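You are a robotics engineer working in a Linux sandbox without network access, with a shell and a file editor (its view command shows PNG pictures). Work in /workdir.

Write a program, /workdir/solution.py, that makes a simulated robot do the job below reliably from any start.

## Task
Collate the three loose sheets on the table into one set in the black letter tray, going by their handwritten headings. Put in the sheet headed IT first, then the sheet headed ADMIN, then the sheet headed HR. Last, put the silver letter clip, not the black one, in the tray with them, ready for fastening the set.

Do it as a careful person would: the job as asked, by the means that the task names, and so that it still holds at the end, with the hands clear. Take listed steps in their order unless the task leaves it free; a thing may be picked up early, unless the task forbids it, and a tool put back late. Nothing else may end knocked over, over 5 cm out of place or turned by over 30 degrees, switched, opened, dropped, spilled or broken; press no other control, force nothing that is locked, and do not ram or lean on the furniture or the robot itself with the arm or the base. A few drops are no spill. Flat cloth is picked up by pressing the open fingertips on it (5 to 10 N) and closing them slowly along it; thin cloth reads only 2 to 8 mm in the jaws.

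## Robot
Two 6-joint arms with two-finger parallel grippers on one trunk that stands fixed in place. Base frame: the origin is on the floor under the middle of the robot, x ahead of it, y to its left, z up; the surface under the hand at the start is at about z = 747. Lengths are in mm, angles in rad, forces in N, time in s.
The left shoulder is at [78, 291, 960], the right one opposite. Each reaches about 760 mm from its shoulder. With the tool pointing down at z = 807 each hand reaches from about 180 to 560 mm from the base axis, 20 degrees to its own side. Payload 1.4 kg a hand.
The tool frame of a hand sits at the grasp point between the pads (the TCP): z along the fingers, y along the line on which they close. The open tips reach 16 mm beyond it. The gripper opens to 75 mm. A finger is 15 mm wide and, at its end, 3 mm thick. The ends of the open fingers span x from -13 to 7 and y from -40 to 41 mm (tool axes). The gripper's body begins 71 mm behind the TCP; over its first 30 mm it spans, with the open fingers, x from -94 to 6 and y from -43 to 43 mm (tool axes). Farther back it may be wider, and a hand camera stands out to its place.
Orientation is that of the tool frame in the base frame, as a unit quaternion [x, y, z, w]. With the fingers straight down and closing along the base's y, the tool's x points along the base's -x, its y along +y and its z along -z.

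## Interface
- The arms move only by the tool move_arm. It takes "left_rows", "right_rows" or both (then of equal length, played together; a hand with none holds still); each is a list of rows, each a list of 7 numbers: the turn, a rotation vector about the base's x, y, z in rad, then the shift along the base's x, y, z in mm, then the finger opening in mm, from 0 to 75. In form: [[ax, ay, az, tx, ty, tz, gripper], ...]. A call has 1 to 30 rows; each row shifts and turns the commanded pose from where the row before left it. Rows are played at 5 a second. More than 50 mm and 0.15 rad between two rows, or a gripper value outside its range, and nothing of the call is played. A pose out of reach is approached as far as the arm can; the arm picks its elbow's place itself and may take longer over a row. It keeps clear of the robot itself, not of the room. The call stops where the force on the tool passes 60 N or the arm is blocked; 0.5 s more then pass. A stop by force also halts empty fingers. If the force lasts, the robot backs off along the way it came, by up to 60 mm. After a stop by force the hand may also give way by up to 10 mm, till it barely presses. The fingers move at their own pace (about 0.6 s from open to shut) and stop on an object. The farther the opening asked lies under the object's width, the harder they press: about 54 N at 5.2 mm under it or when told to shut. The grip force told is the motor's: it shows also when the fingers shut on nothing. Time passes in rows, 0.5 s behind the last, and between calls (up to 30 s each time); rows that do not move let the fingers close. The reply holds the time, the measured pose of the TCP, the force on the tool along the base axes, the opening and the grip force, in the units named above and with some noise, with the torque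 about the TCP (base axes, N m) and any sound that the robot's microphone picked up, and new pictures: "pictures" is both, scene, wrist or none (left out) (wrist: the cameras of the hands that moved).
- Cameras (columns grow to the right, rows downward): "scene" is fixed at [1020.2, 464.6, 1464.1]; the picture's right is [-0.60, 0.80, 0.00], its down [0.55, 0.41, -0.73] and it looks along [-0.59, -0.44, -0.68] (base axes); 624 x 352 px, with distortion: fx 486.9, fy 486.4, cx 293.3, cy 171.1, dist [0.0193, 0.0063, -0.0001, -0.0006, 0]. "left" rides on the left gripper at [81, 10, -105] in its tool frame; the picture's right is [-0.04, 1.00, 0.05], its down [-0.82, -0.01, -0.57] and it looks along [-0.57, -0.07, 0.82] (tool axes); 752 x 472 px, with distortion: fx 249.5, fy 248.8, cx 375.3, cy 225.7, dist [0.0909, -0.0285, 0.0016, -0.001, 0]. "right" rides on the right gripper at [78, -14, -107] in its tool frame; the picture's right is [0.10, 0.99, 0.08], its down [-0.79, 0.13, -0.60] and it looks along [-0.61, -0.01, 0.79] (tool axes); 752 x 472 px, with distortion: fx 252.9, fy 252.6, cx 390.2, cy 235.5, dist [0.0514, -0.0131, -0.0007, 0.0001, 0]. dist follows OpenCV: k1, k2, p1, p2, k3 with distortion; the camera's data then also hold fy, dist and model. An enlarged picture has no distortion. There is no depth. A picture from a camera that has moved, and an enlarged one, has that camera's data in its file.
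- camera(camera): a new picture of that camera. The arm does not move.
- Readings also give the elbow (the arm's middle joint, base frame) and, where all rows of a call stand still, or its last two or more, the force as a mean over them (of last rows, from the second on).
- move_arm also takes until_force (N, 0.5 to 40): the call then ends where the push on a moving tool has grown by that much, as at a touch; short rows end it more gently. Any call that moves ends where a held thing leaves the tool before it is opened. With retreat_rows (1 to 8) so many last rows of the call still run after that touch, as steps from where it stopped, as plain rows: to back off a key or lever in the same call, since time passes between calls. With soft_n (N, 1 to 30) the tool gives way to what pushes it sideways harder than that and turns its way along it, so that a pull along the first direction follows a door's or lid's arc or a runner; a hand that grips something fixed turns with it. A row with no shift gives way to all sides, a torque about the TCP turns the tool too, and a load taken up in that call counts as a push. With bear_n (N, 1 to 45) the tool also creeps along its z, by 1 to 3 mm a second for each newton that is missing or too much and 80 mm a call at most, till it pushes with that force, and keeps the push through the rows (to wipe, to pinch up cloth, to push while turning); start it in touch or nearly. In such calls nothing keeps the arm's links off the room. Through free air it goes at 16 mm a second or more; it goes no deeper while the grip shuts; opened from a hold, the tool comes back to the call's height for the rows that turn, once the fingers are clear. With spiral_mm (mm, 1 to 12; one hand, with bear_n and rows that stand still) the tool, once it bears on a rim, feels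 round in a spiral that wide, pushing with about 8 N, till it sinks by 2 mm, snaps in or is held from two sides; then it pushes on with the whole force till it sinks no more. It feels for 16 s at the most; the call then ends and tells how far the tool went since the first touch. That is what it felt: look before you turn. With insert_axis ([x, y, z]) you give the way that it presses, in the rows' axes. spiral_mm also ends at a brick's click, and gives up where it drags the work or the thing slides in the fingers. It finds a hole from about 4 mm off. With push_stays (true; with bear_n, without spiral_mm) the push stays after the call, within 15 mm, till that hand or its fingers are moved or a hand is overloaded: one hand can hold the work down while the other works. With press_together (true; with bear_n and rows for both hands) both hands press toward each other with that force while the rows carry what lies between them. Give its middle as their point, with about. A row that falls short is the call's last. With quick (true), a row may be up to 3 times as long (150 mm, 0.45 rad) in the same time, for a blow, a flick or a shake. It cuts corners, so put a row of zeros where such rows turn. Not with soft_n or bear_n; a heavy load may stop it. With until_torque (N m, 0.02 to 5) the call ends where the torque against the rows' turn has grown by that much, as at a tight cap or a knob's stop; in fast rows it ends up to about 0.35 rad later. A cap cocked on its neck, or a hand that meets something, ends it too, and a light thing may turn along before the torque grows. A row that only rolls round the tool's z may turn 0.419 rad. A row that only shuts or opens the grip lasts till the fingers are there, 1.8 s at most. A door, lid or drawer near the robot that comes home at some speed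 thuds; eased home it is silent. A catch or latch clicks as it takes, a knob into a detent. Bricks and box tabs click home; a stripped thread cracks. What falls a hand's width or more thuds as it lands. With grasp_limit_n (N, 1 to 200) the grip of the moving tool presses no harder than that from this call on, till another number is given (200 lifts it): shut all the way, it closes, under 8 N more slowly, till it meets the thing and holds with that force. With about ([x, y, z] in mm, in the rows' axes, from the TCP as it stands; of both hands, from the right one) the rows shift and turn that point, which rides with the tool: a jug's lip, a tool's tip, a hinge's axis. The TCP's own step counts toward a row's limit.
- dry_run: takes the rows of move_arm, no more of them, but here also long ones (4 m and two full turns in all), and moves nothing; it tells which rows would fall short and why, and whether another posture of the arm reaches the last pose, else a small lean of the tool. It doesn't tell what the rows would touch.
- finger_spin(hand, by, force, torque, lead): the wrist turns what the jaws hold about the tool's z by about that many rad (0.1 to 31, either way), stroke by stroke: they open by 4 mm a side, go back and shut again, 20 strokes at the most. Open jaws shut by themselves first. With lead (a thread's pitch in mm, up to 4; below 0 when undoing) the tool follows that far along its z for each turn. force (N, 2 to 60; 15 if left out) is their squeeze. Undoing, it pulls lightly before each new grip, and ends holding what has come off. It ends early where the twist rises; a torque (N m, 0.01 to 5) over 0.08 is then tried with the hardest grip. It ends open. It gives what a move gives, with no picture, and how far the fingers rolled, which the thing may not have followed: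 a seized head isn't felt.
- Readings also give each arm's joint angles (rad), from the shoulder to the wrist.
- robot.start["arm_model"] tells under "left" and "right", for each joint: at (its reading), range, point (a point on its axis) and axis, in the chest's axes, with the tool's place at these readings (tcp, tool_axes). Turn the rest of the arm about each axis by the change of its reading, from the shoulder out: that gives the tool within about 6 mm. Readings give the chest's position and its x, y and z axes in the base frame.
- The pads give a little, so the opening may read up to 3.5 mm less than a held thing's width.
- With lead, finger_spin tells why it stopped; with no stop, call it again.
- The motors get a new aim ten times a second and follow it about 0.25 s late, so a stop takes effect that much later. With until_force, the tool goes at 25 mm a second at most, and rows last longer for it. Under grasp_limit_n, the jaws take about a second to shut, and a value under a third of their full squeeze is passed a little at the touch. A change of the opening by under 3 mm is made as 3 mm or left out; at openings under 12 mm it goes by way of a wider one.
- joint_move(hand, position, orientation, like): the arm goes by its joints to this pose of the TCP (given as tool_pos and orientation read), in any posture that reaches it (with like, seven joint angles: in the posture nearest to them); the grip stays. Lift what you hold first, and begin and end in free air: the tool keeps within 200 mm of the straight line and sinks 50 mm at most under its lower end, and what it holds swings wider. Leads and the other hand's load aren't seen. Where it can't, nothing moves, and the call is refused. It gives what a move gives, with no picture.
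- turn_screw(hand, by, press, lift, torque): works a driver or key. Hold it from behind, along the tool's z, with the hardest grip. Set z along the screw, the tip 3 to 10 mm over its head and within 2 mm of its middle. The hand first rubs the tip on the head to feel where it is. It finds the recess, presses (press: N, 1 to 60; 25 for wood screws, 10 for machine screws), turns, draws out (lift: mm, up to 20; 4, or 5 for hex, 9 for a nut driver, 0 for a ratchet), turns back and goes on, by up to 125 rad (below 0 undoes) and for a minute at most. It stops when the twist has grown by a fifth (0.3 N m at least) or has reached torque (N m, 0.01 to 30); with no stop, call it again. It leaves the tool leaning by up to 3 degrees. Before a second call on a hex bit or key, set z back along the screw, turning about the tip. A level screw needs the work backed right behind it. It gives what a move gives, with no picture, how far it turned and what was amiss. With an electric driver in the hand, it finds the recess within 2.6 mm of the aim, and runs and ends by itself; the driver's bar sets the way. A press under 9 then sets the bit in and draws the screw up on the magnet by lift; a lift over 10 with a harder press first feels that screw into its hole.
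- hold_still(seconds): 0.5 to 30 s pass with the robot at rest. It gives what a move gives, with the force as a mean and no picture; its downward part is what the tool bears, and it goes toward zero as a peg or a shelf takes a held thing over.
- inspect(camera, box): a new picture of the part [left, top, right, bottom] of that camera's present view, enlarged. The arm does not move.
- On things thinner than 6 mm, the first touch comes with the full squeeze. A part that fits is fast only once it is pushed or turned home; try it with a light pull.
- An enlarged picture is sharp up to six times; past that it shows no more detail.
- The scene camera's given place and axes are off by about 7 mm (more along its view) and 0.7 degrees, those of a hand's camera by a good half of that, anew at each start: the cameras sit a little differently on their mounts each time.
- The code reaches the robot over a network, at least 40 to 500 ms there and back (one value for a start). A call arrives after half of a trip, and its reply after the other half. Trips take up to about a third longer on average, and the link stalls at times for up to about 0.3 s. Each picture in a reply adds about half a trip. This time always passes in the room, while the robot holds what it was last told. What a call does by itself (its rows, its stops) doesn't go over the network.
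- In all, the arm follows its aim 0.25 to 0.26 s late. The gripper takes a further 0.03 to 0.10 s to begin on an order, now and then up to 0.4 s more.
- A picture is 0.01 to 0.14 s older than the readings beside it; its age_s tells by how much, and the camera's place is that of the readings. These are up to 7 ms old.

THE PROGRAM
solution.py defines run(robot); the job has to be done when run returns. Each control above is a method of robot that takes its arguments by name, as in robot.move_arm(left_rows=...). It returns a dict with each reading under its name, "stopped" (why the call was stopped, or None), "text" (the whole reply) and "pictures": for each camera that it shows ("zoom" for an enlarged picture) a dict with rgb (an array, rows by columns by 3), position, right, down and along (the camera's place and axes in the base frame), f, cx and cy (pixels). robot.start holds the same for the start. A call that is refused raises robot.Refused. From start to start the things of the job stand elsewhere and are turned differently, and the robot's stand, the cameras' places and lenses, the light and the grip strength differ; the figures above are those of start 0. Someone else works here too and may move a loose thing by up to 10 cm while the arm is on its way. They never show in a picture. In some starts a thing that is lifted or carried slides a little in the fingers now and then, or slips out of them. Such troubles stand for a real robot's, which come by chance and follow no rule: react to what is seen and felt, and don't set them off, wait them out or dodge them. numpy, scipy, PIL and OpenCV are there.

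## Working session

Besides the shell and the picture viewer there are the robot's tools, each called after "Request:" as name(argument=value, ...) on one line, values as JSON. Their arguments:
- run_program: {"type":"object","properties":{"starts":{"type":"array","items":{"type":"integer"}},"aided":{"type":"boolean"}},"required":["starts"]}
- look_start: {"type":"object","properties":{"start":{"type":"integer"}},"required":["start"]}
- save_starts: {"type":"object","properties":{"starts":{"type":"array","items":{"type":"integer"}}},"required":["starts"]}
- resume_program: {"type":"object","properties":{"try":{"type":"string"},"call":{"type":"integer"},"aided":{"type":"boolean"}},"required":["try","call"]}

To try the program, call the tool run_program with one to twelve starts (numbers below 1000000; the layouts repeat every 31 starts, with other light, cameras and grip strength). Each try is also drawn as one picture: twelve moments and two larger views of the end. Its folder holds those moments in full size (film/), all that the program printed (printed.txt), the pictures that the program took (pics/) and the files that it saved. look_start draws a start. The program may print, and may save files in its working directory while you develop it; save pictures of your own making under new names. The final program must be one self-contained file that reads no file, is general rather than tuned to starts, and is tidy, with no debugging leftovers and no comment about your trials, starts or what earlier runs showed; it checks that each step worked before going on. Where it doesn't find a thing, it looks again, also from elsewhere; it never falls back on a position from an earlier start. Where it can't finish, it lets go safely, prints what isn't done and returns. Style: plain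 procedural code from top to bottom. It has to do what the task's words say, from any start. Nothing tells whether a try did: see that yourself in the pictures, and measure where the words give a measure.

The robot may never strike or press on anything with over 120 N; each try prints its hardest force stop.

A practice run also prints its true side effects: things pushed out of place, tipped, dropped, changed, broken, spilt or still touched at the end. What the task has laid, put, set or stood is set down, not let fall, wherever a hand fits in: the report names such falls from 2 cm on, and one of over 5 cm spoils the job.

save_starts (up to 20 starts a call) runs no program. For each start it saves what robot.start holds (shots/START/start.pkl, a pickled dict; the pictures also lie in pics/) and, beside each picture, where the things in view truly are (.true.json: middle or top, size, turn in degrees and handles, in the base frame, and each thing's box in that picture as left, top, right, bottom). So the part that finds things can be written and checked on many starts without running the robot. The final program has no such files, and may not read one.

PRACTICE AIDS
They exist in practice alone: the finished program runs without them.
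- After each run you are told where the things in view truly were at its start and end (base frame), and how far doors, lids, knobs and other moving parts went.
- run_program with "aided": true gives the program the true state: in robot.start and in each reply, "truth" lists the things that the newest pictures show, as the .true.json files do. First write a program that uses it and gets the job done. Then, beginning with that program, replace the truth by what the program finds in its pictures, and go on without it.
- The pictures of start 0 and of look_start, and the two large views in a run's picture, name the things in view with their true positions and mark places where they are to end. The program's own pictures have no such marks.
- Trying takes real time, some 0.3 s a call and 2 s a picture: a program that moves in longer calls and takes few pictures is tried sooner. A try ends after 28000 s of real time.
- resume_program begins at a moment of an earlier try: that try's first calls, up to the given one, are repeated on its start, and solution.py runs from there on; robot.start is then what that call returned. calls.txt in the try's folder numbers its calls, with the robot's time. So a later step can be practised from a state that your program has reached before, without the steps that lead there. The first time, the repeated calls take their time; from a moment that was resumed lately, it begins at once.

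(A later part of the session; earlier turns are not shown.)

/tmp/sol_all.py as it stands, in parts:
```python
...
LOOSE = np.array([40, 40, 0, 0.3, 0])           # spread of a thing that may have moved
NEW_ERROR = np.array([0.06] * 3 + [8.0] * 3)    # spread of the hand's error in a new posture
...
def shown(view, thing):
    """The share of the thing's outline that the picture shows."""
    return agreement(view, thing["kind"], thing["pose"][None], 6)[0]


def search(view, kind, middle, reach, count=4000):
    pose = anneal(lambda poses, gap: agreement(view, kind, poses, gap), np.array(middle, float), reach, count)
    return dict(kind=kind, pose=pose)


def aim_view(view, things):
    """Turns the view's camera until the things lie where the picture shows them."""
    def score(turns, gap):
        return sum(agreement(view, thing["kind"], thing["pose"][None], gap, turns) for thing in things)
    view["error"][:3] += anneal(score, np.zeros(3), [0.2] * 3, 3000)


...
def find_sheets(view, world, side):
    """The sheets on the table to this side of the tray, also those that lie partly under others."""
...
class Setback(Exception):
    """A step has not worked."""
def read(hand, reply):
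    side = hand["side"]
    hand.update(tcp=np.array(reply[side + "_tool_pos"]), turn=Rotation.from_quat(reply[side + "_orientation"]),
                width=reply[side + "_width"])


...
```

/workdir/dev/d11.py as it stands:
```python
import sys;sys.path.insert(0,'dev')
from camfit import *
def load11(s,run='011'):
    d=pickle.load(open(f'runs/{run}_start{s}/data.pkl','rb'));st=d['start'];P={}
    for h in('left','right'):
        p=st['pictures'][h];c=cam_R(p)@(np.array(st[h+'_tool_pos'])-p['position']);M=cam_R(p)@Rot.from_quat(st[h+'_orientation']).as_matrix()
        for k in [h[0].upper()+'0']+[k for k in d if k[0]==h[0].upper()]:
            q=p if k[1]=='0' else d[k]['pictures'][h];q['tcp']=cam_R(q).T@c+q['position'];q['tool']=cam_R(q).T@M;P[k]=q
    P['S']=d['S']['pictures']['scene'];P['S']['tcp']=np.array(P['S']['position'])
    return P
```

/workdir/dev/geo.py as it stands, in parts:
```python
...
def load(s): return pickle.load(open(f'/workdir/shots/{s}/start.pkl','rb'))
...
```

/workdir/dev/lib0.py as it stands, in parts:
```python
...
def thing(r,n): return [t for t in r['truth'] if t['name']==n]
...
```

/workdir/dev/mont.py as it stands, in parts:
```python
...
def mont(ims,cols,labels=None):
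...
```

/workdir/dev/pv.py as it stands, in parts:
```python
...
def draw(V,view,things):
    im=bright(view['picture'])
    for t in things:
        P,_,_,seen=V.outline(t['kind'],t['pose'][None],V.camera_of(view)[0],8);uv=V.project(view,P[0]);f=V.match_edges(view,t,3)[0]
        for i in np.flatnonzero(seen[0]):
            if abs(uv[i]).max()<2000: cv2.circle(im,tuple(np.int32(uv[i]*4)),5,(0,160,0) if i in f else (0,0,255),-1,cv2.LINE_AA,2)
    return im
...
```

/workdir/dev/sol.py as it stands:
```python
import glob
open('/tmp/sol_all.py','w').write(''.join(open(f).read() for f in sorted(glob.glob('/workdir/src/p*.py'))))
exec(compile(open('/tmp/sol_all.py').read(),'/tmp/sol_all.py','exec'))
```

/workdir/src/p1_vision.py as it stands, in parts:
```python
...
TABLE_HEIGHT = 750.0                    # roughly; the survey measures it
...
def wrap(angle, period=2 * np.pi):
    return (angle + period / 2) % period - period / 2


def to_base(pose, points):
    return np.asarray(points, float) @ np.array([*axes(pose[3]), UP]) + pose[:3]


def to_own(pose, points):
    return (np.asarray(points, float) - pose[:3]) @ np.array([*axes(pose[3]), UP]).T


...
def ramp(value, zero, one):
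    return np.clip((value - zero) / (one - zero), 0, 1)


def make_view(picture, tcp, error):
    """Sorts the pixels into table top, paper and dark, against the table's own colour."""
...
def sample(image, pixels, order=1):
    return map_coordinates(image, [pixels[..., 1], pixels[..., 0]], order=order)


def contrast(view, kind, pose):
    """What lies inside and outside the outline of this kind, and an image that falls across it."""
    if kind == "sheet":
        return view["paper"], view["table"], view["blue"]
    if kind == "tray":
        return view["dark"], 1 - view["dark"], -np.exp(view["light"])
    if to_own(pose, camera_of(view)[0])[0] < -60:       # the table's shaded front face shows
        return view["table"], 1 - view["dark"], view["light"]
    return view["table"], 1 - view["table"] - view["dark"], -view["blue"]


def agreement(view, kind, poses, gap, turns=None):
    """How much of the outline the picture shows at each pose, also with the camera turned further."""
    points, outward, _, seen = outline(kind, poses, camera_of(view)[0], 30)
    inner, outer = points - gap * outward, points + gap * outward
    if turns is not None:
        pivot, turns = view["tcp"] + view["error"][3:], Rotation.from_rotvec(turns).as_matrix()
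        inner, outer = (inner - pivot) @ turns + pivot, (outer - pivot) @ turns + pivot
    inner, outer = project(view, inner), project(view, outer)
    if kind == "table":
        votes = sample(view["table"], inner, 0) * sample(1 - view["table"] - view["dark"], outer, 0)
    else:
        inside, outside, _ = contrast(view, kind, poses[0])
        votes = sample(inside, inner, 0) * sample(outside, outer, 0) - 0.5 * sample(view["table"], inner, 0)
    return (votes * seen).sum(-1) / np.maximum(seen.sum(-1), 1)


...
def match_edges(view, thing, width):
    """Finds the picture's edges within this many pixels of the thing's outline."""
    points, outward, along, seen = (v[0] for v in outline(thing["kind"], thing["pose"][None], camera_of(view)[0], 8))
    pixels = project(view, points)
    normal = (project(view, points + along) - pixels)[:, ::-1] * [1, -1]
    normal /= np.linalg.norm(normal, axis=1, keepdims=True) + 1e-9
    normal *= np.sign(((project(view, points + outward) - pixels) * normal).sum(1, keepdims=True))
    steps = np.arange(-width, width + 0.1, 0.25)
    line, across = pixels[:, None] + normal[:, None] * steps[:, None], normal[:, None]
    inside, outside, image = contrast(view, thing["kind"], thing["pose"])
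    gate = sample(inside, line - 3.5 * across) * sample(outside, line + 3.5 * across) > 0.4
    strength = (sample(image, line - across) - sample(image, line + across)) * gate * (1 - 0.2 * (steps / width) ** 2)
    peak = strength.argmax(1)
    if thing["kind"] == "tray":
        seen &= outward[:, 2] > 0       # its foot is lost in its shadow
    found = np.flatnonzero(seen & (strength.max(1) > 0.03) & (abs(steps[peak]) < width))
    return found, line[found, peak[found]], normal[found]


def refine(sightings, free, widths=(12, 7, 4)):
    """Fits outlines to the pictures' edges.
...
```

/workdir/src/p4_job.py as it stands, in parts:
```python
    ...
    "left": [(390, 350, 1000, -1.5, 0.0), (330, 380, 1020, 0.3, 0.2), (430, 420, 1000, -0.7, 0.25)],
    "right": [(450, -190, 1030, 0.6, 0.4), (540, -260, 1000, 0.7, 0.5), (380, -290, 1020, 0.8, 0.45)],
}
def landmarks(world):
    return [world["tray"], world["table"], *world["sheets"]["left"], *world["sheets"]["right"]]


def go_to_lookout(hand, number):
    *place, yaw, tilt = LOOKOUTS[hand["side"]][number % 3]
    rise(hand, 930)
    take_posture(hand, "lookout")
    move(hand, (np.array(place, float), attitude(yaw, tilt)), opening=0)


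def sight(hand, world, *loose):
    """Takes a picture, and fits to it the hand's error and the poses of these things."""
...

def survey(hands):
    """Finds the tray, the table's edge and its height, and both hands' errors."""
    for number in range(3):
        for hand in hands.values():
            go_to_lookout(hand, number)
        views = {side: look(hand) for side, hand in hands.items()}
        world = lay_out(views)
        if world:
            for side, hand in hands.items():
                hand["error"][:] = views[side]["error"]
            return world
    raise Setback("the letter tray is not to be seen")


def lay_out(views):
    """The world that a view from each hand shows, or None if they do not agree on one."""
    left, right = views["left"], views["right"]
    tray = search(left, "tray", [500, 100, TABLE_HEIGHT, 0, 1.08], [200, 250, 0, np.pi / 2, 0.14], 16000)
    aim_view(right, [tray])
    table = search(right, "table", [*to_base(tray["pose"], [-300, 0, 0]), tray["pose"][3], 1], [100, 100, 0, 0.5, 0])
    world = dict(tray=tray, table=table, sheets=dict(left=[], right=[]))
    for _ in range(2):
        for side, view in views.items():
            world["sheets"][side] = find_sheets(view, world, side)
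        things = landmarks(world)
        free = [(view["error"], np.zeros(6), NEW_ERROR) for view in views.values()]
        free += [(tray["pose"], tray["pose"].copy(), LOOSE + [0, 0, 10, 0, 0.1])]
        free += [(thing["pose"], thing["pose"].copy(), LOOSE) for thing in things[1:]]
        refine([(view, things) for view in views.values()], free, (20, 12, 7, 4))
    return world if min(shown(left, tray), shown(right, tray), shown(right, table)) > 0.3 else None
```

View /workdir/v/a.png

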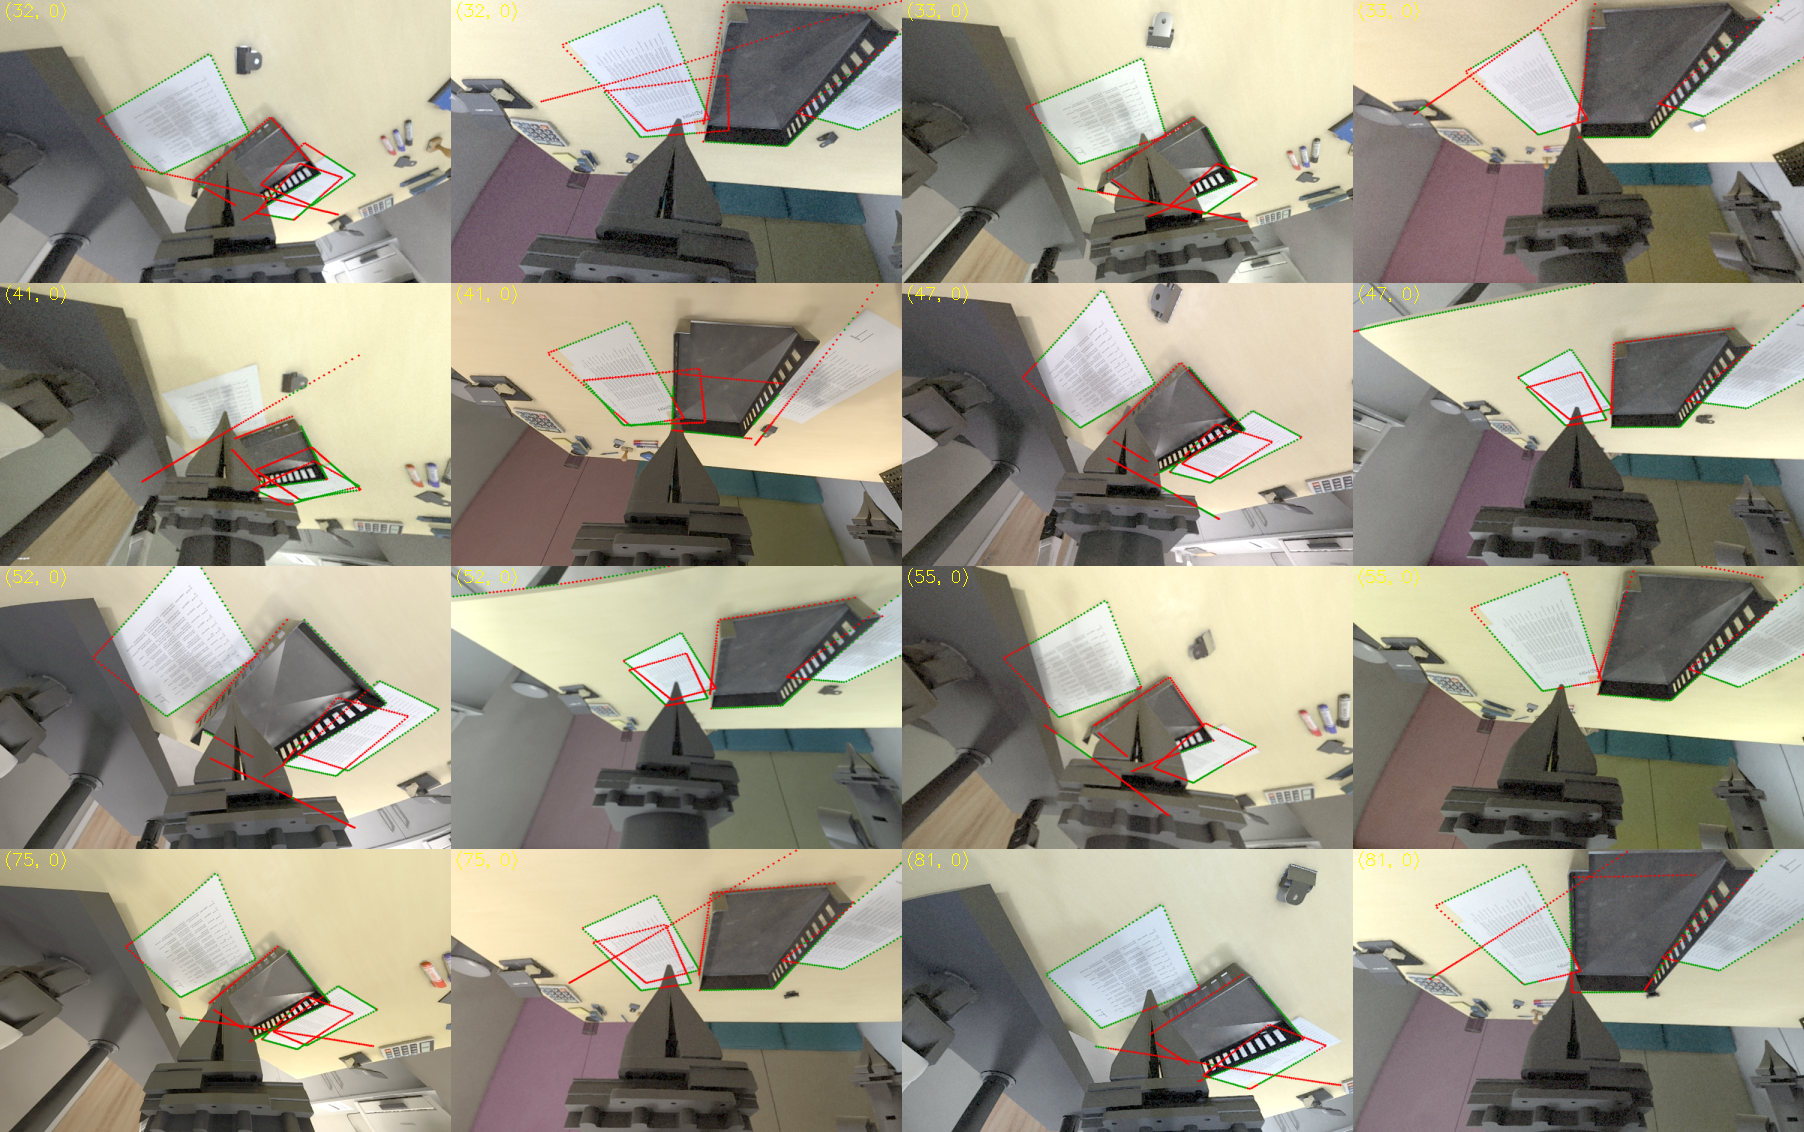

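```bash
cd /workdir && cat > /tmp/c.py <<'E'
import sys;sys.path.insert(0,'dev')
from pv import *
from scipy.spatial.transform import Rotation as R
import os
A=[]
for s in sorted(map(int,os.listdir('shots'))):
    d=pickle.load(open(f'shots/{s}/start.pkl','rb'))
    for h in('left','right'):
        p=d['pictures'][h];T=R.from_quat(d[h+'_orientation']).inv();c=T.apply(np.array(p['position'])-d[h+'_tool_pos']);a=T.apply(p['along']);r=T.apply(p['right'])
        pit=np.degrees(np.arctan2(-a[0],a[2]))
        A.append([*c,pit,np.degrees(a[1]),np.degrees(r[0]),p['f'],pit-np.degrees(np.arctan(p['cy']/p['f'])),np.degrees(np.arctan2(c[0],16-c[2]))])
A=np.array(A);print('x y z pitch yaw roll f top tip');print(np.percentile(A,[0,5,25,50,75,95,100],axis=0))
S=np.array([pickle.load(open(f'shots/{s}/start.pkl','rb'))['pictures']['scene']['position'] for s in range(35)]);print(np.percentile(S,[0,25,50,75,100],axis=0))
E
python /tmp/c.py; python - <<'E'
s=open('/workdir/src/p4_job.py').read()
a=s.index('    left, right = views');b=s.index('    return world if')
s=s[:a]+'''    left, right = views["left"], views["right"]
    tray = search(right, "tray", [500, 100, TABLE_HEIGHT, 0, 1.08], [200, 250, 0, np.pi / 2, 0.14], 16000)
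    table = search(right, "table", [*to_base(tray["pose"], [-300, 0, 0]), tray["pose"][3], 1], [100, 100, 0, 0.4, 0])
    world = dict(tray=tray, table=table, sheets=dict(left=[], right=[]))
    for seers in (dict(left=right, right=right), views):
        if seers is views:
            aim_view(left, landmarks(world))
        for side, view in seers.items():
            world["sheets"][side] = find_sheets(view, world, side)
        things = landmarks(world)
        free = [(view["error"], np.zeros(6), NEW_ERROR) for view in views.values()]
        free += [(tray["pose"], np.r_[tray["pose"][:2], TABLE_HEIGHT, tray["pose"][3:]], LOOSE + [0, 0, 10, 0, 0.1])]
        free += [(thing["pose"], thing["pose"].copy(), LOOSE) for thing in things[1:]]
        refine([(view, things) for view in seers.values()], free, (20, 12, 7, 4))
'''+s[b:]
open('/workdir/src/p4_job.py','w').write(s)
E
sed -i "s/D\[h,n\]/D[h,n if h=='left' else 2]/" dev/t_survey.py; export OMP_NUM_THREADS=1; python dev/t_survey.py 0
```

```text
x y z pitch yaw roll f top tip
[[  77.5  -14.2 -110.9   32.5   -7.2  -12.2  193.8  -15.6   32.2]
 [  78.9  -13.4 -110.    33.1   -6.4   -9.4  204.6  -13.5   32.7]
 [  81.9  -10.2 -108.6   35.4   -3.4   -6.1  230.3   -9.6   33.6]
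 [  83.7    0.5 -107.4   37.4   -0.3   -0.4  240.4   -6.8   34.2]
 [  85.9    9.  -105.9   39.8    4.4    5.8  260.6   -4.1   34.9]
 [  88.4   13.3 -103.6   42.4    6.2   10.4  295.    -0.6   36. ]
 [  90.7   14.8 -103.1   42.6    7.3   12.1  324.2    4.8   36.2]]
[[ 227.8 -464.6 1364.1]
 [ 971.9  194.8 1454.4]
 [1088.1  309.2 1531.1]
 [1135.4  529.5 1589. ]
 [1472.7  789.6 1706.4]]
32 0 False 8s tray[-4.9 -0.1  0.5] z5 s-0.6 edge[278.1   0. ] sh0.59 0.78 0.00 0[ 1 -3  0]0.90 0[ 1 -3  0]0.90 1[0 4 0]0.53 2[0 3 0]0.40
33 0 False 8s tray[-27.1   7.9 -10.2] z-1 s-9.5 edge[262.7  -5.6] sh0.30 0.55 0.00 0[-9  1  6]0.72 2[-34  -6  11]0.53
41 0 False 7s tray[-2.2 -2.8 -0.4] z5 s-0.5 edge[278.8   0. ] sh0.58 0.59 0.00 0[ 0 -3  0]0.88 1[0 3 0]0.50 2[0 2 0]0.47
47 0 False 6s tray[-32.7   3.   -3.6] z7 s-5.4 edge[246.7  -0.7] sh0.44 0.34 0.03 0[ 5 -5  0]0.80 1[24 18  2]0.40
52 0 False 8s tray[-8.3 26.5 -6.1] z4 s-19.6 edge[262.3  -4. ] sh0.41 0.50 0.00 0[-30 -28   0]0.68 0[-30 -28   0]0.68 1[ 20 -15   1]0.46
55 0 False 7s tray[ 3.  -3.3 -0.6] z0 s-0.8 edge[278.2  -0.2] sh0.58 0.84 0.00 0[ 0 -3  0]0.70 1[1 4 0]0.50 2[0 3 0]0.44
75 0 False 9s tray[-21.8   4.8  -1.6] z10 s-3.2 edge[261.1  -0.6] sh0.41 0.62 0.00 0[10 -6  0]0.91 1[22 -1 -5]0.36
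81 0 False 7s tray[1.6 2.  0.7] z2 s0.0 edge[278.1   0.1] sh0.66 0.52 0.00 0[ 2 -1  0]0.91 1[-1  5  0]0.49 2[-2  3  0]0.48
```

View /workdir/v/a.png

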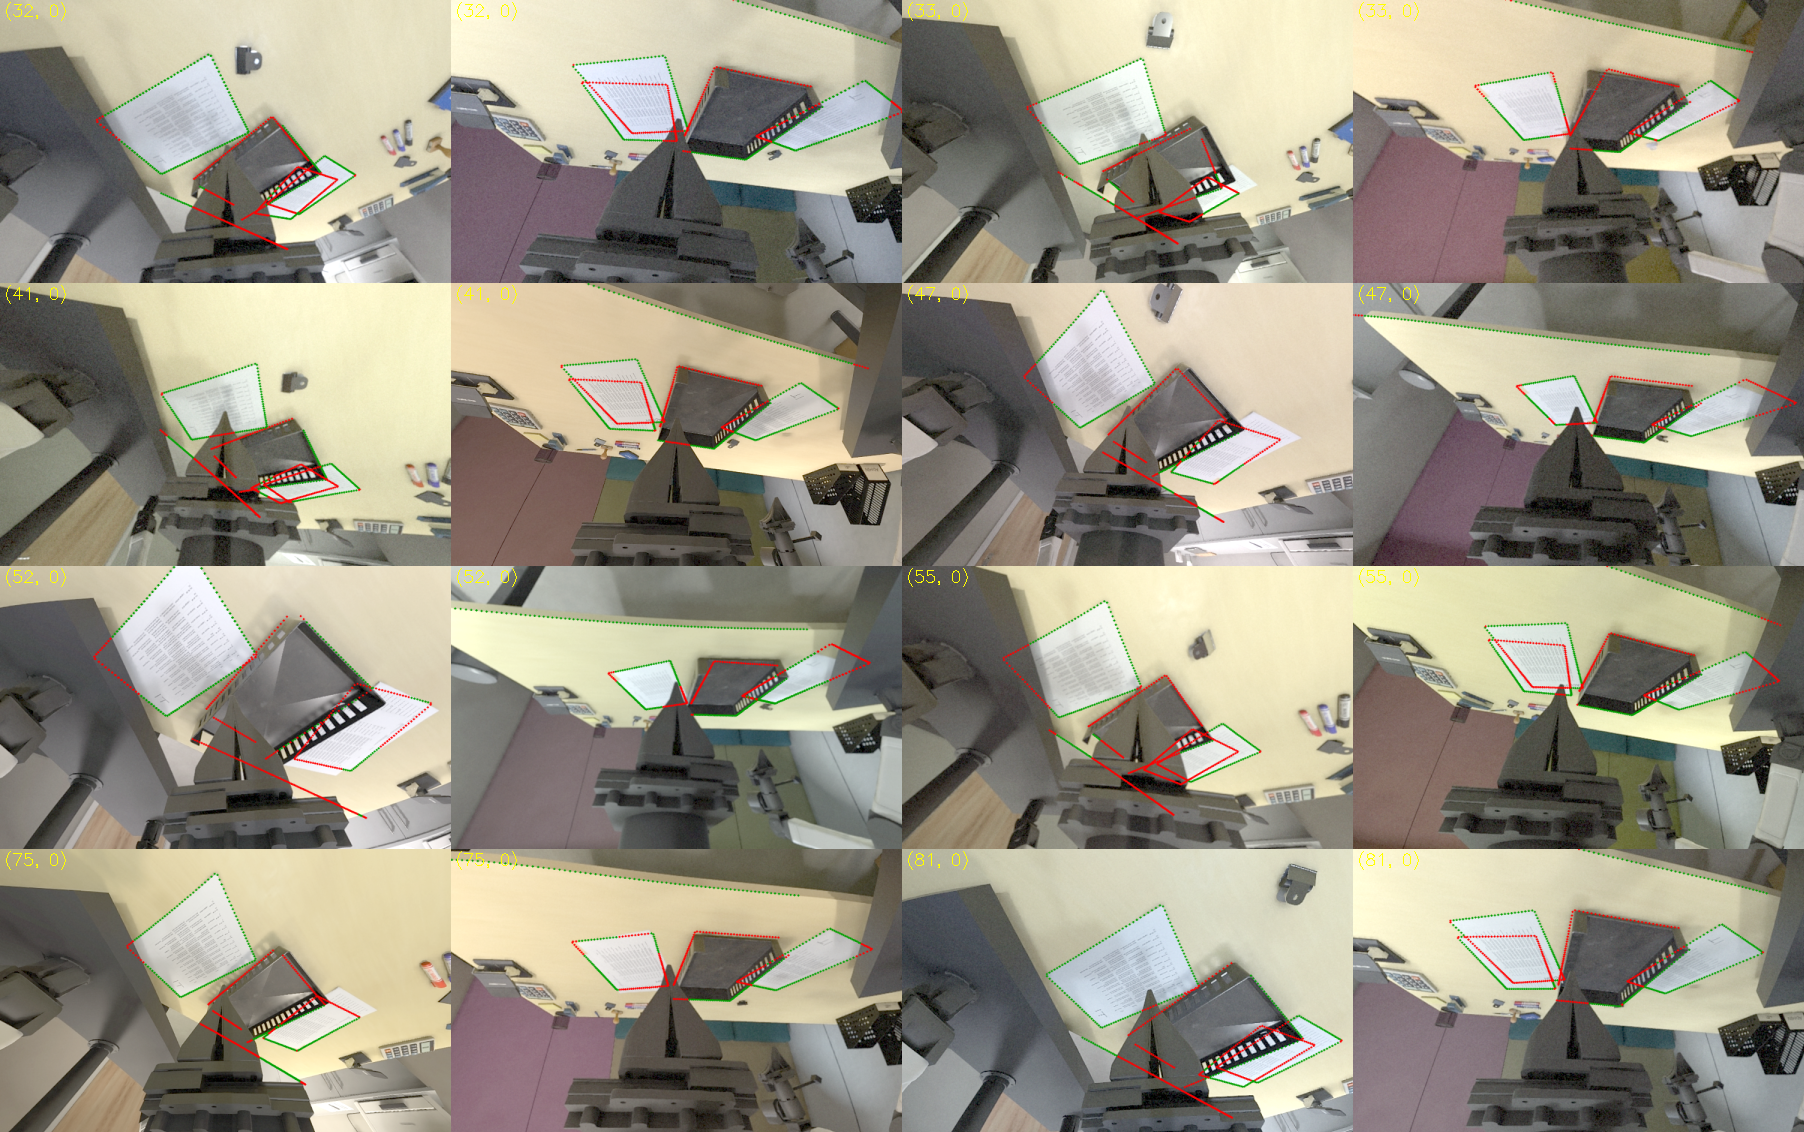

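```bash
cd /workdir && python - <<'E'
s=open('src/p1_vision.py').read()
s=s.replace('''        return view["table"], 1 - view["dark"], view["light"]''','''        return view["table"], 1 - view["dark"], np.exp(view["light"])''')
s=s.replace('''        votes = sample(view["table"], inner, 0) * sample(1 - view["table"] - view["dark"], outer, 0)
''','''        shade = ramp(sample(view["light"], inner, 0) - sample(view["light"], outer, 0), 0.15, 0.35)
        votes = sample(view["table"], inner, 0) * np.maximum(shade, sample(1 - view["table"], outer, 0))
''')
s=s.replace('''    if thing["kind"] == "tray":
        seen &= outward[:, 2] > 0       # its foot is lost in its shadow
    found = np.flatnonzero(seen & (strength.max(1) > 0.03) & (abs(steps[peak]) < width))
    return found, line[found, peak[found]], normal[found]
''','''    normal[outward[:, 2] < -0.5] *= 0.3       # the tray's foot blurs into its shadow, so it counts less
    found = np.flatnonzero(seen & (strength.max(1) > 0.03) & (abs(steps[peak]) < width))
    return found, line[found, peak[found]], normal[found]
''')
open('src/p1_vision.py','w').write(s)
s=open('src/p4_job.py').read()
s=s[:s.index('def survey')]+'''def adjust(views, things):
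    """Fits the views' errors and the things' poses together, with the table's height and the tray's size."""
    free = [(view["error"], np.zeros(6), NEW_ERROR) for view in views]
    for thing in things:
        spread = LOOSE + [0, 0, 10 * (thing is things[0]), 0, 0.1 * (thing["kind"] == "tray")]
        free.append((thing["pose"], np.r_[thing["pose"][:2], TABLE_HEIGHT, thing["pose"][3:]], spread))
    refine([(view, things) for view in views], free, (16, 10, 6, 4))


def discover(hand, first, views, things, kind, middle, reach):
    """Looks from one lookout after another for a thing of this kind, and adds it and the view to the lists."""
    for number in range(first, first + 3):
        go_to_lookout(hand, number)
        view = look(hand)
        if things:
            aim_view(view, things)
            adjust([*views, view], things)
        thing = search(view, kind, middle, reach, 12000)
        if shown(view, thing) > 0.25:
            views.append(view)
            things.append(thing)
            adjust(views, things)
            hand["error"][:] = view["error"]
            return thing
    raise Setback(f"no {kind} is to be seen")


def survey(hands):
    """Finds the tray and the table's edge. A sheet, whose size is known, tells how the cameras stand."""
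    left, right, views, things = hands["left"], hands["right"], [], []
    sheet = discover(left, 0, views, things, "sheet", [330, 280, TABLE_HEIGHT, 0, 1], [170, 170, 0, np.pi / 2, 0])
    tray = discover(left, 1, views, things, "tray", [500, 100, sheet["pose"][2], 0, 1.08], [180, 220, 0, np.pi / 2, 0.14])
    front = [*to_base(tray["pose"], [-300, 0, 0]), tray["pose"][3], 1]
    table = discover(right, 0, views, things, "table", front, [100, 100, 0, 0.4, 0])
    return dict(tray=tray, table=table, sheets=dict(left=[sheet], right=[]))
'''
s=s.replace('''[(450, -190, 1030, 0.6, 0.4), (540, -260, 1000, 0.7, 0.5), (380, -290, 1020, 0.8, 0.45)]''','''[(380, -290, 1020, 0.8, 0.45), (450, -190, 1030, 0.6, 0.4), (540, -260, 1000, 0.7, 0.5)]''')
open('src/p4_job.py','w').write(s)
E
cat > dev/t_survey.py <<'E'
import sys;sys.path.insert(0,'dev')
from pv import *
import sol as V
from multiprocessing import Pool
def rel(a,b): return np.r_[V.to_own(a,b[:3])[:2],np.degrees(V.wrap(b[3]-a[3],np.pi))]
def one(s):
    D=pickle.load(open(f'runs/012_start{s}/data.pkl','rb'));tray,S,table,clip=world(s);t=time.time();seen=[]
    def go(h,n): h['n']=(n+(2 if h['side']=='right' else 0))%3
    def look(h): seen.append(V.make_view(*D[h['side'],h['n']],h['error']));return seen[-1]
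    V.go_to_lookout=go;V.look=look;H={h:dict(side=h,error=np.zeros(6)) for h in('left','right')}
    w=V.survey(H);T=w['tray']['pose']
    o=f"{s} n{len(seen)} {time.time()-t:.0f}s tray{rel(tray['pose'],T)} z{T[2]-tray['pose'][2]:.0f} s{100*(T[4]-tray['pose'][4]):.1f} edge{rel(w['table']['pose'],T)[::2]} sh%.2f %.2f %.2f"%(V.shown(seen[1],w['tray']),V.shown(seen[-1],w['tray']),V.shown(seen[-1],w['table']))
    go(H['right'],1);v=V.sight(H['right'],w);w['sheets']['right']=V.find_sheets(v,w,'right')
    for h in H:
        for q in w['sheets'][h]:
            e=[rel(T,q['pose'])-rel(tray['pose'],k['pose']) for k in S];i=np.argmin([np.linalg.norm(x) for x in e]);o+=f' {i}{np.round(e[i]).astype(int)}{V.shown(v,q):.2f}'
    return o,[draw(V,v,V.landmarks(w)) for v in seen[1::2]]
if __name__=='__main__':
    J=[s for s in(map(int,sys.argv[1:]) if sys.argv[1:] else (32,33,41,47,52,55,75,81))]
    R=Pool(2).map(one,J)
    for o,_ in R:print(o)
    cv2.imwrite('v/a.png',mont([cv2.resize(i,None,fx=.6,fy=.6,interpolation=cv2.INTER_AREA) for _,I in R for i in I[:2]],4,[j for j in J for _ in'ab']))
E
export OMP_NUM_THREADS=1; python dev/t_survey.py
```

```text
multiprocessing.pool.RemoteTraceback: 
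"""
Traceback (most recent call last):
  File "/workdir/dev/t_survey.py", line 11, in one
    w=V.survey(H);T=w['tray']['pose']
  File "/tmp/sol_all.py", line 575, in survey
    table = discover(right, 0, views, things, "table", front, [100, 100, 0, 0.4, 0])
  File "/tmp/sol_all.py", line 566, in discover
    raise Setback(f"no {kind} is to be seen")
sol.Setback: no table is to be seen
"""

The above exception was the direct cause of the following exception:

Traceback (most recent call last):
  File "/workdir/dev/t_survey.py", line 20, in <module>
    R=Pool(2).map(one,J)
sol.Setback: no table is to be seen
```

```bash
cd /workdir && python - <<'E'
s=open('dev/t_survey.py').read()
s=s.replace("    w=V.survey(H);T=","""    TH=[];ad=V.__dict__.setdefault('ad0',V.adjust)
    def adj(v,th): TH[:]=th;ad(v,th)
    V.adjust=adj
    try: w=V.survey(H)
    except V.Setback as e: return f'{s} {e} '+str([t['pose'] for t in TH]),[draw(V,v,TH) for v in seen[1:]]
    T=""")
open('dev/t_survey.py','w').write(s)
E
export OMP_NUM_THREADS=1; python dev/t_survey.py
```

```text
32 n3 4s tray[-4.1  0.7  0.1] z3 s-0.3 edge[277.3  -0.1] sh0.62 0.82 0.33 0[ 0 -3  0]0.20 1[3 0 0]0.56 2[-1  0  1]0.49
33 no table is to be seen [array([299.9, 256.2, 755.8,   0.4,   1. ]), array([550.7, 100.3, 755.8,  -0.9,   0.9])]
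41 n3 3s tray[-2.6  3.2 -0.8] z3 s-0.7 edge[277.5  -0.4] sh0.65 0.90 0.63 0[ 0 -3  0]0.51 1[1 2 0]0.50 2[-2  1  0]0.52
47 n3 3s tray[-1.5  5.9 -0.8] z-0 s-0.7 edge[277.5  -0.2] sh0.78 0.78 1.00 0[-1 -3  0]0.33 1[3 2 1]0.53 2[2 2 1]0.37
52 n3 4s tray[1.2 4.1 0.4] z3 s-0.7 edge[275.8  -0.5] sh0.84 0.68 0.99 0[ 2 -2  0]0.21 1[3 1 1]0.46 2[ 4 -1  1]0.34
55 n3 3s tray[ 1.2  3.7 -0. ] z-0 s-0.4 edge[277.4  -0.3] sh0.51 0.82 0.35 0[ 0 -4  0]0.35 1[7 4 1]0.54 2[3 3 1]0.52
75 n3 3s tray[-2.   5.  -0.4] z7 s-0.6 edge[276.3  -0.2] sh0.87 0.62 0.88 0[-1 -4  0]0.35 1[4 4 0]0.58 2[3 4 0]0.45
81 n3 3s tray[2.4 3.7 0.2] z-1 s-0.3 edge[277.9  -0.2] sh0.70 0.86 0.43 0[ 1 -2  0]0.34 1[-3  1  0]0.47 2[-3 -1  0]0.49
```

View /workdir/v/a.png

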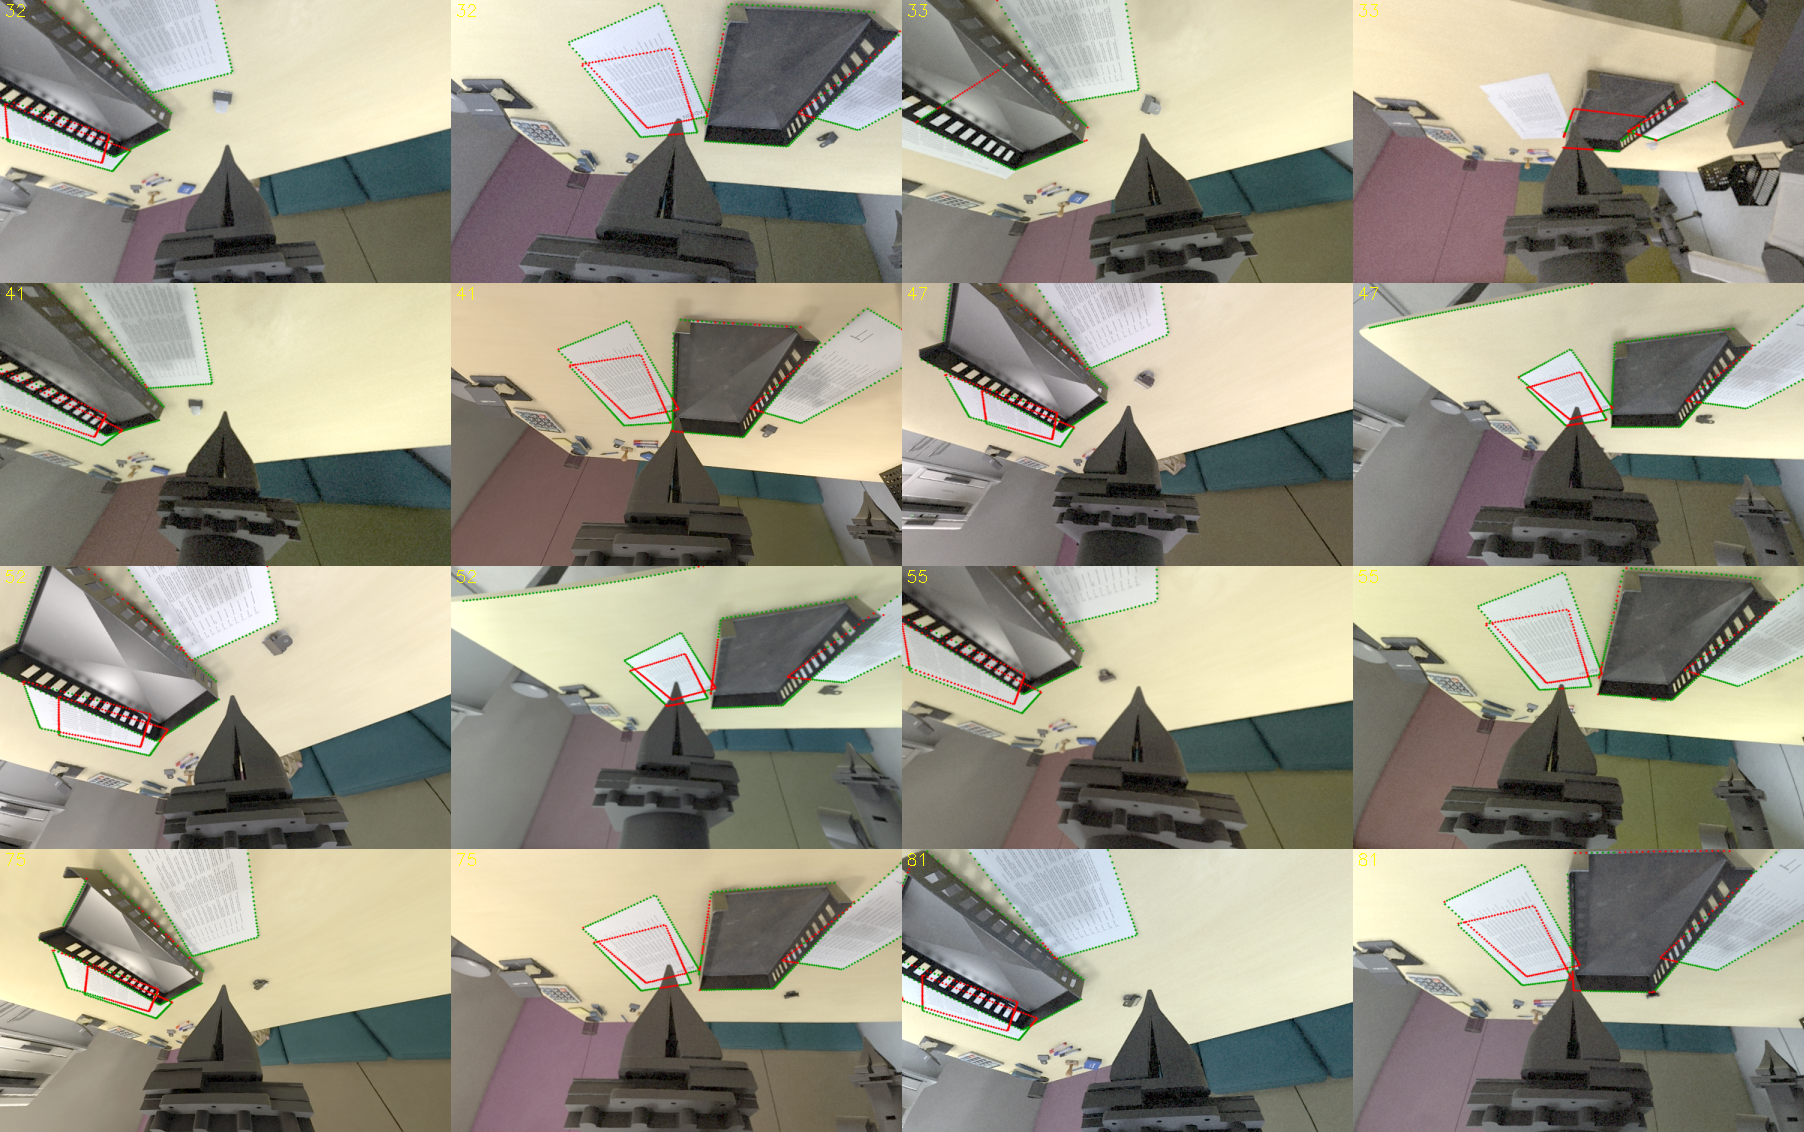

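```bash
cd /workdir && cat > /tmp/b.py <<'E'
import sys;sys.path.insert(0,'dev')
import numpy as np,kin
from scipy.spatial.transform import Rotation as R
at=lambda y,t=0,r=0:R.from_euler('ZYZ',[y,np.pi-t,r])
for z in(765,820,870,920):
    o=[]
    for t in(0,.1,.2,.3,.4,.5,.75,.9,1.0):
        lo,hi=350,800
        for i in range(7):
            m=(lo+hi)/2
            if kin.ik('left',np.array([60+m,300,z]),at(0,t))[1]<1: lo=m
            else: hi=m
        o.append(int(lo))
    print(z,o)
E
python /tmp/b.py
```

```text
765 [490, 515, 539, 564, 585, 610, 666, 698, 712]
820 [483, 504, 529, 553, 578, 603, 662, 694, 712]
870 [466, 494, 518, 543, 567, 592, 655, 687, 708]
920 [441, 473, 497, 522, 550, 575, 641, 676, 698]
```

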